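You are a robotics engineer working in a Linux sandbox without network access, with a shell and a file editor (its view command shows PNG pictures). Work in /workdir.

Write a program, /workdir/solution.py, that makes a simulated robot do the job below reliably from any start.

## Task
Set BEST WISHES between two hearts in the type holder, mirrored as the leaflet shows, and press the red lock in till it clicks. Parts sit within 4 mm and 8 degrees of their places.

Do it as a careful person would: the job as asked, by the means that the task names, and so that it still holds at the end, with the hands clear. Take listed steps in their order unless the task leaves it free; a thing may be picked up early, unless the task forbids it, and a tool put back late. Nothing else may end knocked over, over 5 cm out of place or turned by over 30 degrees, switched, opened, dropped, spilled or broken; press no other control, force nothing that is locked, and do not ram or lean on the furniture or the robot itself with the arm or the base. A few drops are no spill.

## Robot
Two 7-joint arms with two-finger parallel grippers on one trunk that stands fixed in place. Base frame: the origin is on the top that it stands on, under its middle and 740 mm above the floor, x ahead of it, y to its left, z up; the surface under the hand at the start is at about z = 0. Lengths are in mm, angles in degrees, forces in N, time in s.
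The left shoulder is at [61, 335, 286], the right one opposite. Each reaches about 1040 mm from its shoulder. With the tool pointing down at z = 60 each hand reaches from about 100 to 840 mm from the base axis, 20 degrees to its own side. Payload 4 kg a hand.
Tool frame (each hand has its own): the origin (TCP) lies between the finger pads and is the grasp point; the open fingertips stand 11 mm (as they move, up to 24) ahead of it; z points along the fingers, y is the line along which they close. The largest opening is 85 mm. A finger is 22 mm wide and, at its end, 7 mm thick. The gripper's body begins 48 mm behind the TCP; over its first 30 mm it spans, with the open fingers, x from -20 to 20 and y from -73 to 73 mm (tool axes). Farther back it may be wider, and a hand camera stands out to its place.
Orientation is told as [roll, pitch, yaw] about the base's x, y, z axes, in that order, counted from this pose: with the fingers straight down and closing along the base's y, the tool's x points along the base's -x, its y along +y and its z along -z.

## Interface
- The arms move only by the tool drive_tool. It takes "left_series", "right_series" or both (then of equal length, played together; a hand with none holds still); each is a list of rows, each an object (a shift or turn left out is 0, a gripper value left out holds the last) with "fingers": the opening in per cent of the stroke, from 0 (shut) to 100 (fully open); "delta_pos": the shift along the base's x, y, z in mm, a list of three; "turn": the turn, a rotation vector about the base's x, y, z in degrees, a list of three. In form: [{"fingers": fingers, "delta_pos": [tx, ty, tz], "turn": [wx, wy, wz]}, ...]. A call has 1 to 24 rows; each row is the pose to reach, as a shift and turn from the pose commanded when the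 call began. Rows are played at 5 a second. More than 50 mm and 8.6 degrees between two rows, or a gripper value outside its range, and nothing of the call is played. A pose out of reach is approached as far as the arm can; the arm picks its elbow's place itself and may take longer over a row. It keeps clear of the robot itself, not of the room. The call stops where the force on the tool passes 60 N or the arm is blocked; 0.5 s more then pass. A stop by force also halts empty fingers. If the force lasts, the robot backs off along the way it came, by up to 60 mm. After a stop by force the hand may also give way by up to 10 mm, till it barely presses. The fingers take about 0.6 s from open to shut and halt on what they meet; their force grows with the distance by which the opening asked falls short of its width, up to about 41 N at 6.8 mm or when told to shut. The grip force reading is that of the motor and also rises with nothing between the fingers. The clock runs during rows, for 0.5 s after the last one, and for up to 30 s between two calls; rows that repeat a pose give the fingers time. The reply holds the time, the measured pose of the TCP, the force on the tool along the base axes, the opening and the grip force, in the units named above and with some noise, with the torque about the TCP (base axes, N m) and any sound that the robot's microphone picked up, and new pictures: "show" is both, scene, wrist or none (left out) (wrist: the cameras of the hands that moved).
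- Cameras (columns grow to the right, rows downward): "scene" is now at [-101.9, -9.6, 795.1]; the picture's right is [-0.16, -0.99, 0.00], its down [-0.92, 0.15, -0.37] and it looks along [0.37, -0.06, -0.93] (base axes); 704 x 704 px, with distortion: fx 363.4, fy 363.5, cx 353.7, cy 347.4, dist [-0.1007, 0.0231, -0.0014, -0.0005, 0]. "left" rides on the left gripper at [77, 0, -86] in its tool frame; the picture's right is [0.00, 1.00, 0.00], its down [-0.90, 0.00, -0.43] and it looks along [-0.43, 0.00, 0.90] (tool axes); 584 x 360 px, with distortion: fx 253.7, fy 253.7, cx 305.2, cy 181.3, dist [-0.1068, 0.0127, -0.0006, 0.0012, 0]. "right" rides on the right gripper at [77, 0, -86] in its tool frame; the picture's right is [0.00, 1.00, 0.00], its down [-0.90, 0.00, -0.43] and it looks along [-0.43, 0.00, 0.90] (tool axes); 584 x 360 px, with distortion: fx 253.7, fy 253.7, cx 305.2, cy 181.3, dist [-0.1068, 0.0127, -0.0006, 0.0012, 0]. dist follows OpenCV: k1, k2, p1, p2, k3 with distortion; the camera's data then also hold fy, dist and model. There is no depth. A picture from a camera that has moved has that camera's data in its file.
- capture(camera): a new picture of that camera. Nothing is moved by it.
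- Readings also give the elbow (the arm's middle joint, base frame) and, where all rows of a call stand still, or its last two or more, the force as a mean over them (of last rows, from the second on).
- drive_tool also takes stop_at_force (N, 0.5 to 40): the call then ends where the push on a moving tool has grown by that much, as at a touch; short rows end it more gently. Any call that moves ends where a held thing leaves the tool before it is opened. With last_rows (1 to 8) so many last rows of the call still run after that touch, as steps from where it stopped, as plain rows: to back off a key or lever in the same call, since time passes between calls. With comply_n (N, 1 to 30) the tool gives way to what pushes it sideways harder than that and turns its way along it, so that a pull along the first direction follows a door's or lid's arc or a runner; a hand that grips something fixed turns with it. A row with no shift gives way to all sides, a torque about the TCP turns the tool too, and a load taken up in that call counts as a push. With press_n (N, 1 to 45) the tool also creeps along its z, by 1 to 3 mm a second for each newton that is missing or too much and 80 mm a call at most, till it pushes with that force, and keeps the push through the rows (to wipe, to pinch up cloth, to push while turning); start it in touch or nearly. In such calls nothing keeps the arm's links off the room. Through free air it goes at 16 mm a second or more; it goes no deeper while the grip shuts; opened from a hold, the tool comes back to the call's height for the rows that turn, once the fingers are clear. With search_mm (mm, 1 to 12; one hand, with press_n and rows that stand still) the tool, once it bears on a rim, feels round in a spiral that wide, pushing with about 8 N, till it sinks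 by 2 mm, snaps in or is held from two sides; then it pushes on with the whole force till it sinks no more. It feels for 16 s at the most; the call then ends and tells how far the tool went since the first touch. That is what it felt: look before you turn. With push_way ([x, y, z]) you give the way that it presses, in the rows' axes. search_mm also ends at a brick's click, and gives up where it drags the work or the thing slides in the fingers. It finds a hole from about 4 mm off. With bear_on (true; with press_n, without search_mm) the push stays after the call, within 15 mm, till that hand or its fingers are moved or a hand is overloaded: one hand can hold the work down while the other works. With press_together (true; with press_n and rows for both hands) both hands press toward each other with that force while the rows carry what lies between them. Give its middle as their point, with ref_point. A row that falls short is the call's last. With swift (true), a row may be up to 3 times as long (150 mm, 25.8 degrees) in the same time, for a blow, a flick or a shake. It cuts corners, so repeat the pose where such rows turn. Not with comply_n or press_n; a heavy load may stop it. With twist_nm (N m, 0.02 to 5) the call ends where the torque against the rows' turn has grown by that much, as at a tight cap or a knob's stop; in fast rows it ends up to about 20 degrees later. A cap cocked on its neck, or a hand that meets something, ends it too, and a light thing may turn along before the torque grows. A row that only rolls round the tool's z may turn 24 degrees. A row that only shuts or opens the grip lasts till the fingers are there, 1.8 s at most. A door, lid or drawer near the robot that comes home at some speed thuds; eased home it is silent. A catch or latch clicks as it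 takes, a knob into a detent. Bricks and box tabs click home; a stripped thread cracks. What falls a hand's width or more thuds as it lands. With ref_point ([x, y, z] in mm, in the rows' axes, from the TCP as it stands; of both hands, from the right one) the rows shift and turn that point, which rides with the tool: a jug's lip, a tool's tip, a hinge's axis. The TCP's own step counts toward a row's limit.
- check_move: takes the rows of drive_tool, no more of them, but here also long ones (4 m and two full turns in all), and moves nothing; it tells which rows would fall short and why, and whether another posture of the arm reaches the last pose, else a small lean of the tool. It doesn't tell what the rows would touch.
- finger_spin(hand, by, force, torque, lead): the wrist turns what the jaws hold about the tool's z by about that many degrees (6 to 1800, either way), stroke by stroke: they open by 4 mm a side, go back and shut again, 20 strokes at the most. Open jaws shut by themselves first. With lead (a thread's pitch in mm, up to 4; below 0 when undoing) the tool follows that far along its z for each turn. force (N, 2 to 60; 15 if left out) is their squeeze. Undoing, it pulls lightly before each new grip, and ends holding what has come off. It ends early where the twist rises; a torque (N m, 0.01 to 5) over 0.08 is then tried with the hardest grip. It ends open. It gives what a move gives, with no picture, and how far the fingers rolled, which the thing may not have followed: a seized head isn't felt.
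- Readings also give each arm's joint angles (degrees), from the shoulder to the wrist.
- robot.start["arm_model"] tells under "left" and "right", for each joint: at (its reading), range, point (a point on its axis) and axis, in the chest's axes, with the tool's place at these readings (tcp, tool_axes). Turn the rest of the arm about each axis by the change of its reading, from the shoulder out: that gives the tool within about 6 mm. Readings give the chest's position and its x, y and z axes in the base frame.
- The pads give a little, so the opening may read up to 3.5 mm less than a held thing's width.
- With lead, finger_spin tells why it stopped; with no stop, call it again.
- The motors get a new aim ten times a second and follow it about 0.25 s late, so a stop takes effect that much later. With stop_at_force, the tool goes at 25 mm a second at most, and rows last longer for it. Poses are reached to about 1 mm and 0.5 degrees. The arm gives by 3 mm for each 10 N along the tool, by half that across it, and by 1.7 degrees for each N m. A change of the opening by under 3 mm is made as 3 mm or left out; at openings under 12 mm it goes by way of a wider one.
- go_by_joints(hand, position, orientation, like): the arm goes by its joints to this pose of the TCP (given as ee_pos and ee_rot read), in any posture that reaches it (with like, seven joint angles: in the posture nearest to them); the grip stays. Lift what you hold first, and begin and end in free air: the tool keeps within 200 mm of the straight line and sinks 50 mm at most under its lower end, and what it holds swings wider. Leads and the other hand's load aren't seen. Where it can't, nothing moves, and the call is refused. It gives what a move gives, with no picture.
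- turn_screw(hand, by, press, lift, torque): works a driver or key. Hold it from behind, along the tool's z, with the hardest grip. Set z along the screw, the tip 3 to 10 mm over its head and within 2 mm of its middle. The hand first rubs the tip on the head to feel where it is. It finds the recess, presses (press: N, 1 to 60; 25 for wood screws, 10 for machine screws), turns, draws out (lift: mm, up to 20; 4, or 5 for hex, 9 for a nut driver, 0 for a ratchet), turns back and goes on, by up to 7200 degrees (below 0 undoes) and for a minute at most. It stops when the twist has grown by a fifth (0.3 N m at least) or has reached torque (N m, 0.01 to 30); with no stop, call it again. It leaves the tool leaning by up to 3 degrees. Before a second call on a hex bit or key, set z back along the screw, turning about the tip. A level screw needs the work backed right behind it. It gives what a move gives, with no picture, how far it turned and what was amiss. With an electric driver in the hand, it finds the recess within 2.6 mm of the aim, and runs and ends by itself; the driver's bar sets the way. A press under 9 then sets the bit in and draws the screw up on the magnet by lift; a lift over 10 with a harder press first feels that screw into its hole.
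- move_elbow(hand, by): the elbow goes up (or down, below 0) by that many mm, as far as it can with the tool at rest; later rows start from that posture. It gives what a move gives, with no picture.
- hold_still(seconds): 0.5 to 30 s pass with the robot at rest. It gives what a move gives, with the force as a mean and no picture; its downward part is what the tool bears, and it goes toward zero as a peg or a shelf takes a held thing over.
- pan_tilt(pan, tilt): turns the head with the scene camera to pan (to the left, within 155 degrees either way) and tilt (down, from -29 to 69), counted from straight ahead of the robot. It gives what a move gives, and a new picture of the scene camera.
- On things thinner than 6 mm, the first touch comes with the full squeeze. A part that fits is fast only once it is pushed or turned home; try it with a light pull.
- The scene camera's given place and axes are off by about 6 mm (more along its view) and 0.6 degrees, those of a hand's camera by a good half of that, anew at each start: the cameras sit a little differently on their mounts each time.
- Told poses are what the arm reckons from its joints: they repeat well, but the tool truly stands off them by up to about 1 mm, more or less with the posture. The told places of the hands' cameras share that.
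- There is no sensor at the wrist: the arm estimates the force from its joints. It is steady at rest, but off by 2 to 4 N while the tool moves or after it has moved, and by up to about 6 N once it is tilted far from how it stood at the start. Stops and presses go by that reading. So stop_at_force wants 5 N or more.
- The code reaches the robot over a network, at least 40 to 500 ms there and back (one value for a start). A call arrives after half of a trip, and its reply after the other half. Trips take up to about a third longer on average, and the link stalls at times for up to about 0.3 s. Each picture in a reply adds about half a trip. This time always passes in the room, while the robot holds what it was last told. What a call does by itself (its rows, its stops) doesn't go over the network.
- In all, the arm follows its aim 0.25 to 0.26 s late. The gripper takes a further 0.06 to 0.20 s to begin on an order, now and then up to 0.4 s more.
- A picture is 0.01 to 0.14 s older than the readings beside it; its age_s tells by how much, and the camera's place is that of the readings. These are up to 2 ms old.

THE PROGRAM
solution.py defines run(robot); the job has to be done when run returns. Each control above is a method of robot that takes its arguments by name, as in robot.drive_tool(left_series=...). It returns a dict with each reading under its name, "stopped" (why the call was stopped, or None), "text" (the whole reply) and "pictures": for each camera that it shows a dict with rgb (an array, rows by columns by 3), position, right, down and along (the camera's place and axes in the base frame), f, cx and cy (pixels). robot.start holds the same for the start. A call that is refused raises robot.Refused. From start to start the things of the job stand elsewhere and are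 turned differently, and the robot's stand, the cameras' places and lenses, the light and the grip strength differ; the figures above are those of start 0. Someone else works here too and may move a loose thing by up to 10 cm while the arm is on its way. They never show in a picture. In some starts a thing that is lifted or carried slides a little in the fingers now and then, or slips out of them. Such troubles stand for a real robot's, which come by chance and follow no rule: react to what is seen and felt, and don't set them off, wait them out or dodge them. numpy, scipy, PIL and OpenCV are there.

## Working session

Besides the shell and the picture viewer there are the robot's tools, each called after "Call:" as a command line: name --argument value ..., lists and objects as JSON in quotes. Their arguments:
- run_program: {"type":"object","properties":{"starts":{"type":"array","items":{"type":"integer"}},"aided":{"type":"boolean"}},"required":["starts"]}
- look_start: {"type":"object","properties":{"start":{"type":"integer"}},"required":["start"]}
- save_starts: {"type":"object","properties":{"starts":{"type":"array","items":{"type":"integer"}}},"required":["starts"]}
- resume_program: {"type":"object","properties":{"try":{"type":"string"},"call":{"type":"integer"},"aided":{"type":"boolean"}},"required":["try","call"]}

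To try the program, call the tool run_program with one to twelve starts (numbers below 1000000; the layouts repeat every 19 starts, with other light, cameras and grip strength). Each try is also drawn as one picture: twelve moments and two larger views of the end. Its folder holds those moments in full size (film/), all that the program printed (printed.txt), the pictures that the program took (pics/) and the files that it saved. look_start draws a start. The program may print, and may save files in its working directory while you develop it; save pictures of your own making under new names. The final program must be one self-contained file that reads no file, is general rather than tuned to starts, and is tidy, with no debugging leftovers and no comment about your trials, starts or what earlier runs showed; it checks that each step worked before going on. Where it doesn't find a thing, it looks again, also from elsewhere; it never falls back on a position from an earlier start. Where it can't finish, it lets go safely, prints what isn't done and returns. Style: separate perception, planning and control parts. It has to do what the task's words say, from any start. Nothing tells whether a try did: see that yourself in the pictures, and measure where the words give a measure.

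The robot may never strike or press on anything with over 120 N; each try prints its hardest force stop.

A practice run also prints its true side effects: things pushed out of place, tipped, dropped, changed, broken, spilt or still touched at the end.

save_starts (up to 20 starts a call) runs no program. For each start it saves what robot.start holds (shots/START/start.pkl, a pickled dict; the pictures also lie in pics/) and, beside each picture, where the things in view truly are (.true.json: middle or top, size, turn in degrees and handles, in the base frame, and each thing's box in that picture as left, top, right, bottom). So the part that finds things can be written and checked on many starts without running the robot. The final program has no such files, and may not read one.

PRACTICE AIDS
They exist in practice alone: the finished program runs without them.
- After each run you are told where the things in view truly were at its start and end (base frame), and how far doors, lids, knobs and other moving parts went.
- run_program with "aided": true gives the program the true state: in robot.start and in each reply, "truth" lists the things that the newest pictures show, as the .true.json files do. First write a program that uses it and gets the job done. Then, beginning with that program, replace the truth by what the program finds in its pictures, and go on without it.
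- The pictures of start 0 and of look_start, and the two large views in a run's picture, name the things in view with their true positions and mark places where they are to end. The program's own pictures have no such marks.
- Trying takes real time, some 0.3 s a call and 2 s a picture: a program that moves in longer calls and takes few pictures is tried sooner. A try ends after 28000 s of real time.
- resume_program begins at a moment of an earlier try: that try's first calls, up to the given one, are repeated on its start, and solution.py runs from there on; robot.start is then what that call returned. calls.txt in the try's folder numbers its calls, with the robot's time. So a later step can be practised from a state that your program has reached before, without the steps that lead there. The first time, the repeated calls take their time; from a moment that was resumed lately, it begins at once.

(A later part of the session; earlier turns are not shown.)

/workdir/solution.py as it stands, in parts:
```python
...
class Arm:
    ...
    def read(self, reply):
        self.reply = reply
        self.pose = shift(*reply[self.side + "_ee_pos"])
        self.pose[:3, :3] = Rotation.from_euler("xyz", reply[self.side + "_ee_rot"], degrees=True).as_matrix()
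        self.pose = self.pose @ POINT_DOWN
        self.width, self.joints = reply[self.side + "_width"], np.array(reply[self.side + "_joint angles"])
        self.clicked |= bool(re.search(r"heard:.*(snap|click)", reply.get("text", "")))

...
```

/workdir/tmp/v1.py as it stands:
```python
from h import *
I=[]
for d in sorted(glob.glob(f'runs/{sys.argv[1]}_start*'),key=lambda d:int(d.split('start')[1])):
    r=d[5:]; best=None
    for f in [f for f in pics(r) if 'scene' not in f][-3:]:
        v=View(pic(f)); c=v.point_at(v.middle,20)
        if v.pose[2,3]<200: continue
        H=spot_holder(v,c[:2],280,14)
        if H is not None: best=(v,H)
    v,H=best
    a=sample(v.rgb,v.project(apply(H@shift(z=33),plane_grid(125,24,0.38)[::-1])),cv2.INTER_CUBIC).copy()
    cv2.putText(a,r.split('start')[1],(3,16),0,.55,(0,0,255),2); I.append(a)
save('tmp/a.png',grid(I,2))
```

View /workdir/tmp/a.png

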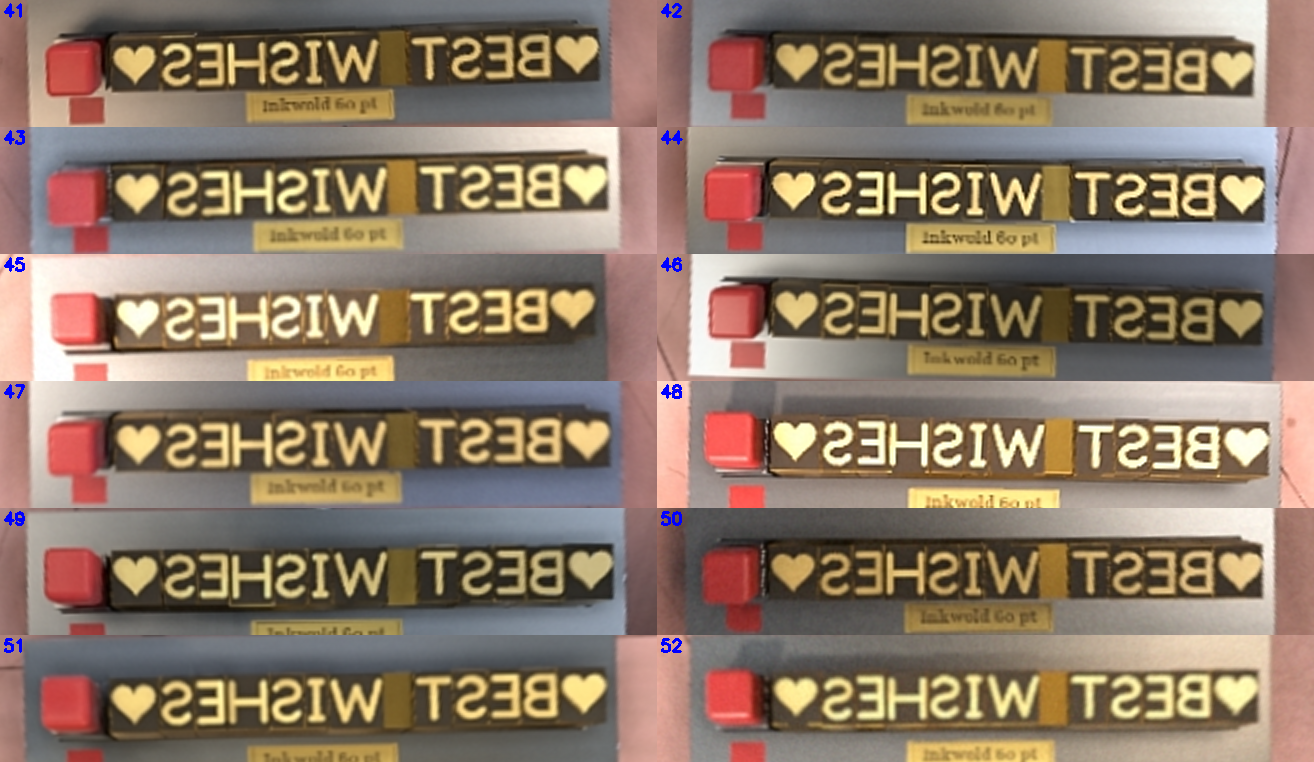

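Call:
run_program --starts '[32,53,54,55,56,57,58,59,204713,518306,777001,931244]'

```text
start 32: the program ran to its end; ended at 558 s after 314 calls; force stops 0; side effects: none; picture: runs/029_start32/film.png
truly, at the start (base frame, mm): type holder middle [300.0, -52.0, 11.0], turned -94.0 degrees; heart type middle [398.0, -282.0, 18.0], turned -66.0 degrees; letter b type middle [243.0, 247.0, 18.0], turned -97.0 degrees; letter e type middle [436.0, -379.0, 18.0], turned -69.0 degrees; letter s type middle [240.0, 195.0, 18.0], turned -88.0 degrees; letter t type middle [417.0, -331.0, 18.0], turned -71.0 degrees; word space middle [246.0, 298.0, 16.0], turned -90.0 degrees; letter w type middle [298.0, 140.0, 18.0], turned -97.0 degrees; letter i type middle [399.0, -449.0, 18.0], turned -69.0 degrees; letter s type middle [306.0, 295.0, 18.0], turned -88.0 degrees; letter h type middle [361.0, -352.0, 18.0], turned -71.0 degrees; letter e type middle [300.0, 192.0, 18.0], turned -90.0 degrees; letter s type middle [342.0, -304.0, 18.0], turned -73.0 degrees; heart type middle [238.0, 143.0, 18.0], turned -93.0 degrees; spring lock middle [455.0, -427.0, 22.0], turned -69.0 degrees; leaflet middle [586.0, 32.0, 133.0], turned -82.0 degrees
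truly, at the end (base frame, mm): type holder middle [301.0, -52.0, 11.0], turned -94.0 degrees; heart type middle [256.0, -145.0, 24.0], turned -94.0 degrees; letter b type middle [257.0, -129.0, 24.0], turned -94.0 degrees; letter e type middle [258.0, -116.0, 24.0], turned -94.0 degrees; letter t type middle [260.0, -89.0, 24.0], turned -94.0 degrees; word space middle [261.0, -76.0, 22.0], turned -94.0 degrees; letter w type middle [262.0, -60.0, 24.0], turned -94.0 degrees; letter s type middle [259.0, -103.0, 24.0], turned -94.0 degrees; spring lock middle [269.0, 45.0, 28.0], turned -94.0 degrees; letter o type middle [380.0, -401.0, 18.0], turned -71.0 degrees; type case middle [398.0, -366.0, 6.0], turned -69.0 degrees; letter a type middle [303.0, 244.0, 18.0], turned -88.0 degrees; type case middle [272.0, 219.0, 6.0], turned -93.0 degrees
The line is set and the lock has clicked.

start 53: the program ran to its end; ended at 1002 s after 471 calls; force stops 0; side effects: none; picture: runs/029_start53/film.png
truly, at the start (base frame, mm): type holder middle [368.0, 30.0, 11.0], turned -106.0 degrees; heart type middle [385.0, -168.0, 18.0], turned -82.0 degrees; letter b type middle [286.0, 358.0, 18.0], turned -90.0 degrees; letter e type middle [395.0, -272.0, 18.0], turned -85.0 degrees; letter s type middle [290.0, 306.0, 18.0], turned -81.0 degrees; letter t type middle [390.0, -220.0, 18.0], turned -87.0 degrees; word space middle [283.0, 410.0, 16.0], turned -83.0 degrees; letter w type middle [353.0, 258.0, 18.0], turned -90.0 degrees; letter i type middle [339.0, -329.0, 18.0], turned -85.0 degrees; letter s type middle [343.0, 414.0, 18.0], turned -81.0 degrees; letter h type middle [330.0, -225.0, 18.0], turned -87.0 degrees; letter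 e type middle [350.0, 310.0, 18.0], turned -83.0 degrees; letter s type middle [326.0, -173.0, 18.0], turned -89.0 degrees; heart type middle [294.0, 254.0, 18.0], turned -86.0 degrees; spring lock middle [399.0, -323.0, 22.0], turned -85.0 degrees; leaflet middle [656.0, -49.0, 133.0], turned -95.0 degrees
truly, at the end (base frame, mm): type holder middle [368.0, 30.0, 11.0], turned -106.0 degrees; heart type middle [305.0, -52.0, 24.0], turned -106.0 degrees; letter b type middle [310.0, -36.0, 24.0], turned -106.0 degrees; letter e type middle [343.0, 82.0, 24.0], turned -106.0 degrees; letter s type middle [335.0, 55.0, 24.0], turned -106.0 degrees; letter t type middle [320.0, 2.0, 24.0], turned -106.0 degrees; word space middle [324.0, 14.0, 22.0], turned -106.0 degrees; letter w type middle [328.0, 30.0, 24.0], turned -106.0 degrees; letter i type middle [332.0, 44.0, 24.0], turned -106.0 degrees; letter s type middle [316.0, -12.0, 24.0], turned -106.0 degrees; letter h type middle [339.0, 69.0, 24.0], turned -106.0 degrees; letter e type middle [313.0, -24.0, 24.0], turned -106.0 degrees; letter s type middle [347.0, 94.0, 24.0], turned -105.0 degrees; heart type middle [351.0, 110.0, 24.0], turned -105.0 degrees; spring lock middle [357.0, 131.0, 28.0], turned -106.0 degrees; letter a type middle [346.0, 362.0, 18.0], turned -81.0 degrees
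Looking again: a piece slipped out of the right hand
The line is set and the lock has clicked.

start 54: the program ran to its end; ended at 683 s after 327 calls; force stops 0; side effects: none; picture: runs/029_start54/film.png
truly, at the start (base frame, mm): type holder middle [275.0, 43.0, 11.0], turned -88.0 degrees; heart type middle [404.0, -200.0, 18.0], turned -88.0 degrees; letter b type middle [325.0, 352.0, 18.0], turned -65.0 degrees; letter e type middle [402.0, -304.0, 18.0], turned -91.0 degrees; letter s type middle [351.0, 306.0, 18.0], turned -56.0 degrees; letter t type middle [403.0, -252.0, 18.0], turned -93.0 degrees; word space middle [300.0, 397.0, 16.0], turned -58.0 degrees; letter w type middle [428.0, 290.0, 18.0], turned -65.0 degrees; letter i type middle [341.0, -355.0, 18.0], turned -91.0 degrees; letter s type middle [353.0, 426.0, 18.0], turned -56.0 degrees; letter h type middle [343.0, -251.0, 18.0], turned -93.0 degrees; letter e type middle [403.0, 335.0, 18.0], turned -58.0 degrees; letter s type middle [344.0, -199.0, 18.0], turned -95.0 degrees; heart type middle [376.0, 261.0, 18.0], turned -61.0 degrees; spring lock middle [401.0, -356.0, 22.0], turned -91.0 degrees; letter a type middle [378.0, 381.0, 18.0], turned -56.0 degrees
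truly, at the end (base frame, mm): type holder middle [275.0, 43.0, 11.0], turned -88.0 degrees; heart type middle [235.0, 114.0, 24.0], turned -88.0 degrees; letter b type middle [239.0, -38.0, 24.0], turned -88.0 degrees; letter e type middle [236.0, 85.0, 24.0], turned -88.0 degrees; letter s type middle [237.0, 57.0, 24.0], turned -88.0 degrees; letter t type middle [238.0, 2.0, 24.0], turned -88.0 degrees; word space middle [238.0, 15.0, 22.0], turned -88.0 degrees; letter w type middle [237.0, 31.0, 24.0], turned -88.0 degrees; letter i type middle [236.0, 46.0, 24.0], turned -88.0 degrees; letter s type middle [239.0, -12.0, 24.0], turned -88.0 degrees; letter h type middle [236.0, 71.0, 24.0], turned -88.0 degrees; letter e type middle [239.0, -25.0, 24.0], turned -88.0 degrees; letter s type middle [235.0, 98.0, 24.0], turned -88.0 degrees; heart type middle [240.0, -54.0, 24.0], turned -88.0 degrees; spring lock middle [234.0, 137.0, 28.0], turned -88.0 degrees; letter a type middle [378.0, 381.0, 18.0], turned -56.0 degrees
The line is set and the lock has clicked.

start 55: the program ran to its end; ended at 927 s after 490 calls; force stops 0; side effects: none; picture: runs/029_start55/film.png
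truly, at the start (base frame, mm): type holder middle [279.0, 83.0, 11.0], turned 9.0 degrees; heart type middle [326.0, -83.0, 18.0], turned -58.0 degrees; letter b type middle [251.0, 362.0, 18.0], turned -97.0 degrees; letter e type middle [376.0, -174.0, 18.0], turned -61.0 degrees; letter s type middle [248.0, 310.0, 18.0], turned -88.0 degrees; letter t type middle [351.0, -129.0, 18.0], turned -63.0 degrees; word space middle [254.0, 413.0, 16.0], turned -90.0 degrees; letter w type middle [305.0, 254.0, 18.0], turned -97.0 degrees; letter i type middle [348.0, -249.0, 18.0], turned -61.0 degrees; letter s type middle [313.0, 410.0, 18.0], turned -88.0 degrees; letter h type middle [298.0, -157.0, 18.0], turned -63.0 degrees; letter e type middle [308.0, 306.0, 18.0], turned -90.0 degrees; letter s type middle [273.0, -112.0, 18.0], turned -65.0 degrees; heart type middle [245.0, 258.0, 18.0], turned -93.0 degrees; spring lock middle [401.0, -220.0, 22.0], turned -61.0 degrees; leaflet middle [586.0, 0.0, 133.0], turned -88.0 degrees
truly, at the end (base frame, mm): type holder middle [279.0, 83.0, 11.0], turned 9.0 degrees; heart type middle [212.0, 34.0, 24.0], turned 9.0 degrees; letter b type middle [363.0, 57.0, 24.0], turned 9.0 degrees; letter e type middle [241.0, 39.0, 24.0], turned 9.0 degrees; letter s type middle [269.0, 43.0, 24.0], turned 9.0 degrees; letter t type middle [324.0, 51.0, 24.0], turned 9.0 degrees; word space middle [311.0, 49.0, 22.0], turned 9.0 degrees; letter w type middle [295.0, 47.0, 24.0], turned 9.0 degrees; letter i type middle [280.0, 45.0, 24.0], turned 9.0 degrees; letter s type middle [337.0, 54.0, 24.0], turned 9.0 degrees; letter h type middle [255.0, 41.0, 24.0], turned 9.0 degrees; letter e type middle [350.0, 55.0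, 24.0], turned 9.0 degrees; letter s type middle [228.0, 37.0, 24.0], turned 8.0 degrees; heart type middle [379.0, 60.0, 24.0], turned 9.0 degrees; spring lock middle [191.0, 31.0, 28.0], turned 8.0 degrees; letter a type middle [310.0, 358.0, 18.0], turned -88.0 degrees
Looking again: the I is not seen in its place
Looking again: a piece slipped out of the left hand
The line is set and the lock has clicked.

start 56: the program ran to its end; ended at 660 s after 362 calls; force stops 0; side effects: none; picture: runs/029_start56/film.png
truly, at the start (base frame, mm): type holder middle [279.0, -26.0, 11.0], turned -82.0 degrees; heart type middle [255.0, -250.0, 18.0], turned -59.0 degrees; letter b type middle [391.0, 296.0, 18.0], turned -104.0 degrees; letter e type middle [304.0, -342.0, 18.0], turned -62.0 degrees; letter s type middle [382.0, 244.0, 18.0], turned -95.0 degrees; letter t type middle [279.0, -296.0, 18.0], turned -64.0 degrees; word space middle [400.0, 347.0, 16.0], turned -97.0 degrees; letter w type middle [432.0, 183.0, 18.0], turned -104.0 degrees; letter i type middle [275.0, -416.0, 18.0], turned -62.0 degrees; letter s type middle [459.0, 337.0, 18.0], turned -95.0 degrees; letter h type middle [226.0, -324.0, 18.0], turned -64.0 degrees; letter e type middle [441.0, 234.0, 18.0], turned -97.0 degrees; letter s type middle [202.0, -279.0, 18.0], turned -66.0 degrees; heart type middle [373.0, 193.0, 18.0], turned -100.0 degrees; spring lock middle [328.0, -388.0, 22.0], turned -62.0 degrees; leaflet middle [548.0, -110.0, 133.0], turned -94.0 degrees
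truly, at the end (base frame, mm): type holder middle [279.0, -26.0, 11.0], turned -82.0 degrees; heart type middle [232.0, 41.0, 24.0], turned -82.0 degrees; letter b type middle [252.0, -110.0, 24.0], turned -82.0 degrees; letter e type middle [236.0, 12.0, 24.0], turned -82.0 degrees; letter s type middle [239.0, -16.0, 24.0], turned -82.0 degrees; letter t type middle [247.0, -71.0, 24.0], turned -82.0 degrees; word space middle [245.0, -58.0, 22.0], turned -82.0 degrees; letter w type middle [243.0, -42.0, 24.0], turned -82.0 degrees; letter i type middle [241.0, -27.0, 24.0], turned -82.0 degrees; letter s type middle [249.0, -85.0, 24.0], turned -82.0 degrees; letter h type middle [237.0, -2.0, 24.0], turned -82.0 degrees; letter e type middle [250.0, -97.0, 24.0], turned -82.0 degrees; letter s type middle [233.0, 25.0, 24.0], turned -82.0 degrees; heart type middle [254.0, -126.0, 24.0], turned -82.0 degrees; spring lock middle [228.0, 63.0, 28.0], turned -83.0 degrees; letter o type middle [251.0, -370.0, 18.0], turned -64.0 degrees
The line is set and the lock has clicked.

start 57: the program ran to its end; ended at 562 s after 305 calls; force stops 0; side effects: none; picture: runs/029_start57/film.png
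truly, at the start (base frame, mm): type holder middle [409.0, -50.0, 11.0], turned -90.0 degrees; heart type middle [417.0, -284.0, 18.0], turned -115.0 degrees; letter b type middle [200.0, 265.0, 18.0], turned -110.0 degrees; letter e type middle [368.0, -376.0, 18.0], turned -118.0 degrees; letter s type middle [186.0, 214.0, 18.0], turned -101.0 degrees; letter t type middle [393.0, -330.0, 18.0], turned -120.0 degrees; word space middle [214.0, 315.0, 16.0], turned -103.0 degrees; letter w type middle [230.0, 148.0, 18.0], turned -110.0 degrees; letter i type middle [291.0, -394.0, 18.0], turned -118.0 degrees; letter s type middle [272.0, 298.0, 18.0], turned -101.0 degrees; letter h type middle [340.0, -302.0, 18.0], turned -120.0 degrees; letter e type middle [244.0, 198.0, 18.0], turned -103.0 degrees; letter s type middle [364.0, -256.0, 18.0], turned -122.0 degrees; heart type middle [172.0, 164.0, 18.0], turned -106.0 degrees; spring lock middle [344.0, -422.0, 22.0], turned -118.0 degrees; type case middle [354.0, -339.0, 6.0], turned -118.0 degrees
truly, at the end (base frame, mm): type holder middle [409.0, -50.0, 11.0], turned -90.0 degrees; heart type middle [371.0, 22.0, 24.0], turned -90.0 degrees; letter b type middle [372.0, -130.0, 24.0], turned -90.0 degrees; letter e type middle [371.0, -7.0, 24.0], turned -90.0 degrees; letter s type middle [371.0, -35.0, 24.0], turned -90.0 degrees; letter t type middle [372.0, -90.0, 24.0], turned -90.0 degrees; word space middle [371.0, -77.0, 22.0], turned -90.0 degrees; letter w type middle [372.0, -61.0, 24.0], turned -90.0 degrees; letter i type middle [371.0, -46.0, 24.0], turned -90.0 degrees; letter s type middle [371.0, -104.0, 24.0], turned -90.0 degrees; letter h type middle [371.0, -21.0, 24.0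], turned -90.0 degrees; letter e type middle [371.0, -117.0, 24.0], turned -90.0 degrees; letter s type middle [371.0, 6.0, 24.0], turned -90.0 degrees; heart type middle [372.0, -146.0, 24.0], turned -90.0 degrees; spring lock middle [371.0, 44.0, 28.0], turned -90.0 degrees; letter o type middle [315.0, -348.0, 18.0], turned -120.0 degrees
The line is set and the lock has clicked.

start 58: the program ran to its end; ended at 591 s after 304 calls; force stops 0; side effects: none; picture: runs/029_start58/film.png
truly, at the start (base frame, mm): type holder middle [412.0, -74.0, 11.0], turned -99.0 degrees; heart type middle [403.0, -318.0, 18.0], turned -94.0 degrees; letter b type middle [210.0, 236.0, 18.0], turned -98.0 degrees; letter e type middle [391.0, -421.0, 18.0], turned -97.0 degrees; letter s type middle [207.0, 184.0, 18.0], turned -89.0 degrees; letter t type middle [397.0, -369.0, 18.0], turned -99.0 degrees; word space middle [214.0, 288.0, 16.0], turned -91.0 degrees; letter w type middle [263.0, 128.0, 18.0], turned -98.0 degrees; letter i type middle [325.0, -466.0, 18.0], turned -97.0 degrees; letter s type middle [274.0, 284.0, 18.0], turned -89.0 degrees; letter h type middle [337.0, -362.0, 18.0], turned -99.0 degrees; letter e type middle [267.0, 180.0, 18.0], turned -91.0 degrees; letter s type middle [343.0, -311.0, 18.0], turned -101.0 degrees; heart type middle [203.0, 133.0, 18.0], turned -94.0 degrees; spring lock middle [384.0, -473.0, 22.0], turned -97.0 degrees; type case middle [364.0, -392.0, 6.0], turned -97.0 degrees
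truly, at the end (base frame, mm): type holder middle [412.0, -74.0, 11.0], turned -99.0 degrees; heart type middle [386.0, 3.0, 24.0], turned -99.0 degrees; letter b type middle [362.0, -147.0, 24.0], turned -99.0 degrees; letter e type middle [381.0, -25.0, 24.0], turned -99.0 degrees; letter s type middle [377.0, -54.0, 24.0], turned -99.0 degrees; letter t type middle [368.0, -108.0, 24.0], turned -99.0 degrees; word space middle [370.0, -95.0, 22.0], turned -99.0 degrees; letter w type middle [372.0, -79.0, 24.0], turned -99.0 degrees; letter i type middle [375.0, -65.0, 24.0], turned -99.0 degrees; letter s type middle [366.0, -122.0, 24.0], turned -99.0 degrees; letter h type middle [379.0, -39.0, 24.0], turned -99.0 degrees; letter e type middle [364.0, -134.0, 24.0], turned -99.0 degrees; letter s type middle [383.0, -13.0, 24.0], turned -99.0 degrees; heart type middle [360.0, -163.0, 24.0], turned -99.0 degrees; spring lock middle [389.0, 25.0, 28.0], turned -99.0 degrees; letter o type middle [331.0, -414.0, 18.0], turned -99.0 degrees
The line is set and the lock has clicked.

start 59: the program ran to its end; ended at 970 s after 435 calls; force stops 0; side effects: none; picture: runs/029_start59/film.png
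truly, at the start (base frame, mm): type holder middle [277.0, 31.0, 11.0], turned -123.0 degrees; heart type middle [319.0, -199.0, 18.0], turned -87.0 degrees; letter b type middle [368.0, 354.0, 18.0], turned -87.0 degrees; letter e type middle [320.0, -303.0, 18.0], turned -90.0 degrees; letter s type middle [374.0, 302.0, 18.0], turned -78.0 degrees; letter t type middle [320.0, -251.0, 18.0], turned -92.0 degrees; word space middle [361.0, 406.0, 16.0], turned -80.0 degrees; letter w type middle [439.0, 258.0, 18.0], turned -87.0 degrees; letter i type middle [260.0, -356.0, 18.0], turned -90.0 degrees; letter s type middle [421.0, 413.0, 18.0], turned -78.0 degrees; letter h type middle [260.0, -252.0, 18.0], turned -92.0 degrees; letter e type middle [433.0, 309.0, 18.0], turned -80.0 degrees; letter s type middle [259.0, -200.0, 18.0], turned -94.0 degrees; heart type middle [380.0, 251.0, 18.0], turned -83.0 degrees; spring lock middle [320.0, -355.0, 22.0], turned -90.0 degrees; letter a type middle [427.0, 361.0, 18.0], turned -78.0 degrees
truly, at the end (base frame, mm): type holder middle [277.0, 31.0, 11.0], turned -123.0 degrees; heart type middle [285.0, 112.0, 24.0], turned -123.0 degrees; letter b type middle [203.0, -15.0, 24.0], turned -123.0 degrees; letter e type middle [269.0, 88.0, 24.0], turned -123.0 degrees; letter s type middle [254.0, 64.0, 24.0], turned -123.0 degrees; letter t type middle [224.0, 18.0, 24.0], turned -123.0 degrees; word space middle [231.0, 29.0, 22.0], turned -123.0 degrees; letter w type middle [240.0, 42.0, 24.0], turned -123.0 degrees; letter i type middle [248.0, 55.0, 24.0], turned -123.0 degrees; letter s type middle [216.0, 6.0, 24.0], turned -123.0 degrees; letter h type middle [261.0, 76.0, 24.0], turned -123.0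 degrees; letter e type middle [210.0, -5.0, 24.0], turned -123.0 degrees; letter s type middle [276.0, 99.0, 24.0], turned -123.0 degrees; heart type middle [194.0, -29.0, 24.0], turned -123.0 degrees; spring lock middle [297.0, 131.0, 28.0], turned -122.0 degrees; letter a type middle [427.0, 361.0, 18.0], turned -78.0 degrees
Looking again: the lock did not find the slot's rim
Looking again: the lock is not where it was
The line is set and the lock has clicked.

start 204713: the program ran to its end; ended at 1144 s after 591 calls; force stops 0; side effects: none; picture: runs/029_start204713/film.png
truly, at the start (base frame, mm): type holder middle [291.0, -35.0, 11.0], turned -146.0 degrees; heart type middle [374.0, -227.0, 18.0], turned -69.0 degrees; letter b type middle [185.0, 282.0, 18.0], turned -89.0 degrees; letter e type middle [406.0, -326.0, 18.0], turned -72.0 degrees; letter s type middle [189.0, 230.0, 18.0], turned -80.0 degrees; letter t type middle [390.0, -277.0, 18.0], turned -74.0 degrees; word space middle [181.0, 334.0, 16.0], turned -82.0 degrees; letter w type middle [253.0, 183.0, 18.0], turned -89.0 degrees; letter i type middle [365.0, -394.0, 18.0], turned -72.0 degrees; letter s type middle [240.0, 339.0, 18.0], turned -80.0 degrees; letter h type middle [333.0, -295.0, 18.0], turned -74.0 degrees; letter e type middle [249.0, 235.0, 18.0], turned -82.0 degrees; letter s type middle [317.0, -246.0, 18.0], turned -76.0 degrees; heart type middle [193.0, 178.0, 18.0], turned -85.0 degrees; spring lock middle [422.0, -375.0, 22.0], turned -72.0 degrees; type case middle [370.0, -311.0, 6.0], turned -72.0 degrees
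truly, at the end (base frame, mm): type holder middle [291.0, -35.0, 11.0], turned -146.0 degrees; heart type middle [330.0, 37.0, 24.0], turned -146.0 degrees; letter b type middle [204.0, -48.0, 24.0], turned -146.0 degrees; letter e type middle [306.0, 21.0, 24.0], turned -146.0 degrees; letter s type middle [225.0, -34.0, 24.0], turned -146.0 degrees; letter t type middle [236.0, -26.0, 24.0], turned -146.0 degrees; word space middle [247.0, -19.0, 22.0], turned -146.0 degrees; letter w type middle [260.0, -10.0, 24.0], turned -146.0 degrees; letter i type middle [273.0, -1.0, 24.0], turned -146.0 degrees; letter s type middle [282.0, 5.0, 24.0], turned -146.0 degrees; letter h type middle [294.0, 13.0, 24.0], turned -146.0 degrees; letter e type middle [215.0, -41.0, 24.0], turned -146.0 degrees; letter s type middle [316.0, 28.0, 24.0], turned -146.0 degrees; heart type middle [190.0, -57.0, 24.0], turned -146.0 degrees; spring lock middle [348.0, 49.0, 28.0], turned -146.0 degrees; letter o type middle [349.0, -344.0, 18.0], turned -74.0 degrees
Looking again: a piece slipped out of the right hand
Looking again: a piece slipped out of the right hand
The line is set and the lock has clicked.

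start 518306: the program ran to its end; ended at 694 s after 364 calls; force stops 0; side effects: none; picture: runs/029_start518306/film.png
truly, at the start (base frame, mm): type holder middle [363.0, -79.0, 11.0], turned 178.0 degrees; heart type middle [295.0, -244.0, 18.0], turned -58.0 degrees; letter b type middle [331.0, 189.0, 18.0], turned -110.0 degrees; letter e type middle [345.0, -335.0, 18.0], turned -61.0 degrees; letter s type middle [317.0, 139.0, 18.0], turned -101.0 degrees; letter t type middle [320.0, -290.0, 18.0], turned -63.0 degrees; word space middle [345.0, 239.0, 16.0], turned -103.0 degrees; letter w type middle [360.0, 72.0, 18.0], turned -110.0 degrees; letter i type middle [318.0, -410.0, 18.0], turned -61.0 degrees; letter s type middle [402.0, 222.0, 18.0], turned -101.0 degrees; letter h type middle [267.0, -319.0, 18.0], turned -63.0 degrees; letter e type middle [374.0, 122.0, 18.0], turned -103.0 degrees; letter s type middle [242.0, -273.0, 18.0], turned -65.0 degrees; heart type middle [302.0, 88.0, 18.0], turned -106.0 degrees; spring lock middle [370.0, -381.0, 22.0], turned -61.0 degrees; letter a type middle [388.0, 172.0, 18.0], turned -101.0 degrees
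truly, at the end (base frame, mm): type holder middle [363.0, -79.0, 11.0], turned 178.0 degrees; heart type middle [436.0, -44.0, 24.0], turned 178.0 degrees; letter b type middle [285.0, -39.0, 24.0], turned 178.0 degrees; letter e type middle [408.0, -43.0, 24.0], turned 178.0 degrees; letter s type middle [379.0, -42.0, 24.0], turned 178.0 degrees; letter t type middle [324.0, -40.0, 24.0], turned 178.0 degrees; word space middle [337.0, -41.0, 22.0], turned 178.0 degrees; letter w type middle [353.0, -41.0, 24.0], turned 178.0 degrees; letter i type middle [368.0, -41.0, 24.0], turned 178.0 degrees; letter s type middle [310.0, -40.0, 24.0], turned 178.0 degrees; letter h type middle [394.0, -43.0, 24.0], turned 178.0 degrees; letter e type middle [298.0, -39.0, 24.0], turned 178.0 degrees; letter s type middle [420.0, -43.0, 24.0], turned 178.0 degrees; heart type middle [268.0, -38.0, 24.0], turned 178.0 degrees; spring lock middle [459.0, -44.0, 28.0], turned 178.0 degrees; letter o type middle [292.0, -364.0, 18.0], turned -63.0 degrees
Looking again: the T is not where it was
The line is set and the lock has clicked.

start 777001: the program ran to its end; ended at 857 s after 418 calls; force stops 0; side effects: none; picture: runs/029_start777001/film.png
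truly, at the start (base frame, mm): type holder middle [368.0, 30.0, 11.0], turned -106.0 degrees; heart type middle [385.0, -168.0, 18.0], turned -82.0 degrees; letter b type middle [286.0, 358.0, 18.0], turned -90.0 degrees; letter e type middle [395.0, -272.0, 18.0], turned -85.0 degrees; letter s type middle [290.0, 306.0, 18.0], turned -81.0 degrees; letter t type middle [390.0, -220.0, 18.0], turned -87.0 degrees; word space middle [283.0, 410.0, 16.0], turned -83.0 degrees; letter w type middle [353.0, 258.0, 18.0], turned -90.0 degrees; letter i type middle [339.0, -329.0, 18.0], turned -85.0 degrees; letter s type middle [343.0, 414.0, 18.0], turned -81.0 degrees; letter h type middle [330.0, -225.0, 18.0], turned -87.0 degrees; letter e type middle [350.0, 310.0, 18.0], turned -83.0 degrees; letter s type middle [326.0, -173.0, 18.0], turned -89.0 degrees; heart type middle [294.0, 254.0, 18.0], turned -86.0 degrees; spring lock middle [399.0, -323.0, 22.0], turned -85.0 degrees; leaflet middle [656.0, -49.0, 133.0], turned -95.0 degrees
truly, at the end (base frame, mm): type holder middle [368.0, 30.0, 11.0], turned -106.0 degrees; heart type middle [351.0, 110.0, 24.0], turned -106.0 degrees; letter b type middle [310.0, -36.0, 24.0], turned -106.0 degrees; letter e type middle [343.0, 82.0, 24.0], turned -105.0 degrees; letter s type middle [335.0, 55.0, 24.0], turned -106.0 degrees; letter t type middle [320.0, 2.0, 24.0], turned -106.0 degrees; word space middle [324.0, 14.0, 22.0], turned -106.0 degrees; letter w type middle [328.0, 30.0, 24.0], turned -106.0 degrees; letter i type middle [333.0, 44.0, 24.0], turned -106.0 degrees; letter s type middle [316.0, -12.0, 24.0], turned -106.0 degrees; letter h type middle [339.0, 69.0, 24.0], turned -106.0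 degrees; letter e type middle [313.0, -24.0, 24.0], turned -106.0 degrees; letter s type middle [346.0, 94.0, 24.0], turned -105.0 degrees; heart type middle [305.0, -52.0, 24.0], turned -106.0 degrees; spring lock middle [357.0, 131.0, 28.0], turned -106.0 degrees; letter a type middle [346.0, 362.0, 18.0], turned -81.0 degrees
The line is set and the lock has clicked.

start 931244: the program ran to its end; ended at 917 s after 490 calls; force stops 0; side effects: none; picture: runs/029_start931244/film.png
truly, at the start (base frame, mm): type holder middle [275.0, 43.0, 11.0], turned -88.0 degrees; heart type middle [404.0, -200.0, 18.0], turned -88.0 degrees; letter b type middle [325.0, 352.0, 18.0], turned -65.0 degrees; letter e type middle [402.0, -304.0, 18.0], turned -91.0 degrees; letter s type middle [351.0, 306.0, 18.0], turned -56.0 degrees; letter t type middle [403.0, -252.0, 18.0], turned -93.0 degrees; word space middle [300.0, 397.0, 16.0], turned -58.0 degrees; letter w type middle [428.0, 290.0, 18.0], turned -65.0 degrees; letter i type middle [341.0, -355.0, 18.0], turned -91.0 degrees; letter s type middle [353.0, 426.0, 18.0], turned -56.0 degrees; letter h type middle [343.0, -251.0, 18.0], turned -93.0 degrees; letter e type middle [403.0, 335.0, 18.0], turned -58.0 degrees; letter s type middle [344.0, -199.0, 18.0], turned -95.0 degrees; heart type middle [376.0, 261.0, 18.0], turned -61.0 degrees; spring lock middle [401.0, -356.0, 22.0], turned -91.0 degrees; letter a type middle [378.0, 381.0, 18.0], turned -56.0 degrees
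truly, at the end (base frame, mm): type holder middle [275.0, 43.0, 11.0], turned -88.0 degrees; heart type middle [234.0, 114.0, 24.0], turned -88.0 degrees; letter b type middle [239.0, -38.0, 24.0], turned -88.0 degrees; letter e type middle [236.0, 85.0, 24.0], turned -88.0 degrees; letter s type middle [238.0, -12.0, 24.0], turned -88.0 degrees; letter t type middle [238.0, 2.0, 24.0], turned -88.0 degrees; word space middle [238.0, 15.0, 22.0], turned -88.0 degrees; letter w type middle [237.0, 31.0, 24.0], turned -88.0 degrees; letter i type middle [237.0, 46.0, 24.0], turned -88.0 degrees; letter s type middle [236.0, 57.0, 24.0], turned -88.0 degrees; letter h type middle [236.0, 71.0, 24.0], turned -88.0 degrees; letter e type middle [239.0, -25.0, 24.0], turned -88.0 degrees; letter s type middle [235.0, 98.0, 24.0], turned -88.0 degrees; heart type middle [240.0, -54.0, 24.0], turned -88.0 degrees; spring lock middle [234.0, 137.0, 28.0], turned -88.0 degrees; letter a type middle [378.0, 381.0, 18.0], turned -56.0 degrees
Looking again: a piece slipped out of the right hand
The line is set and the lock has clicked.
```

```bash
cd /workdir && md5sum solution.py old/final_v2.py && wc solution.py && python3 tmp/v1.py 029 && python3 -c "import ast;ast.parse(open('solution.py').read())" && grep -n -E "open\(|truth|pickle|imwrite|np\.load|np\.save" solution.py
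```

```text
9e31eb59bc1c3875328aa641e5eb184a  solution.py
9e31eb59bc1c3875328aa641e5eb184a  old/final_v2.py
 1854 10832 89544 solution.py
```

View /workdir/tmp/a.png

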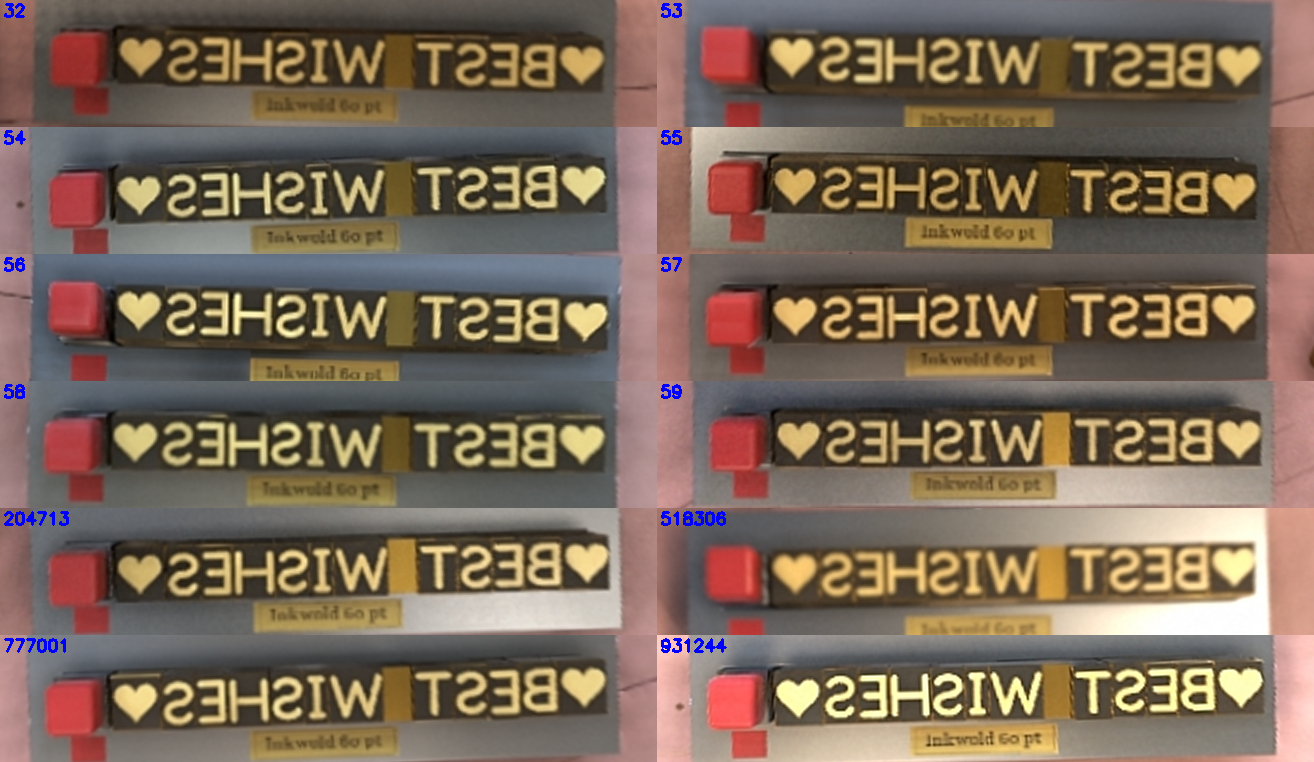

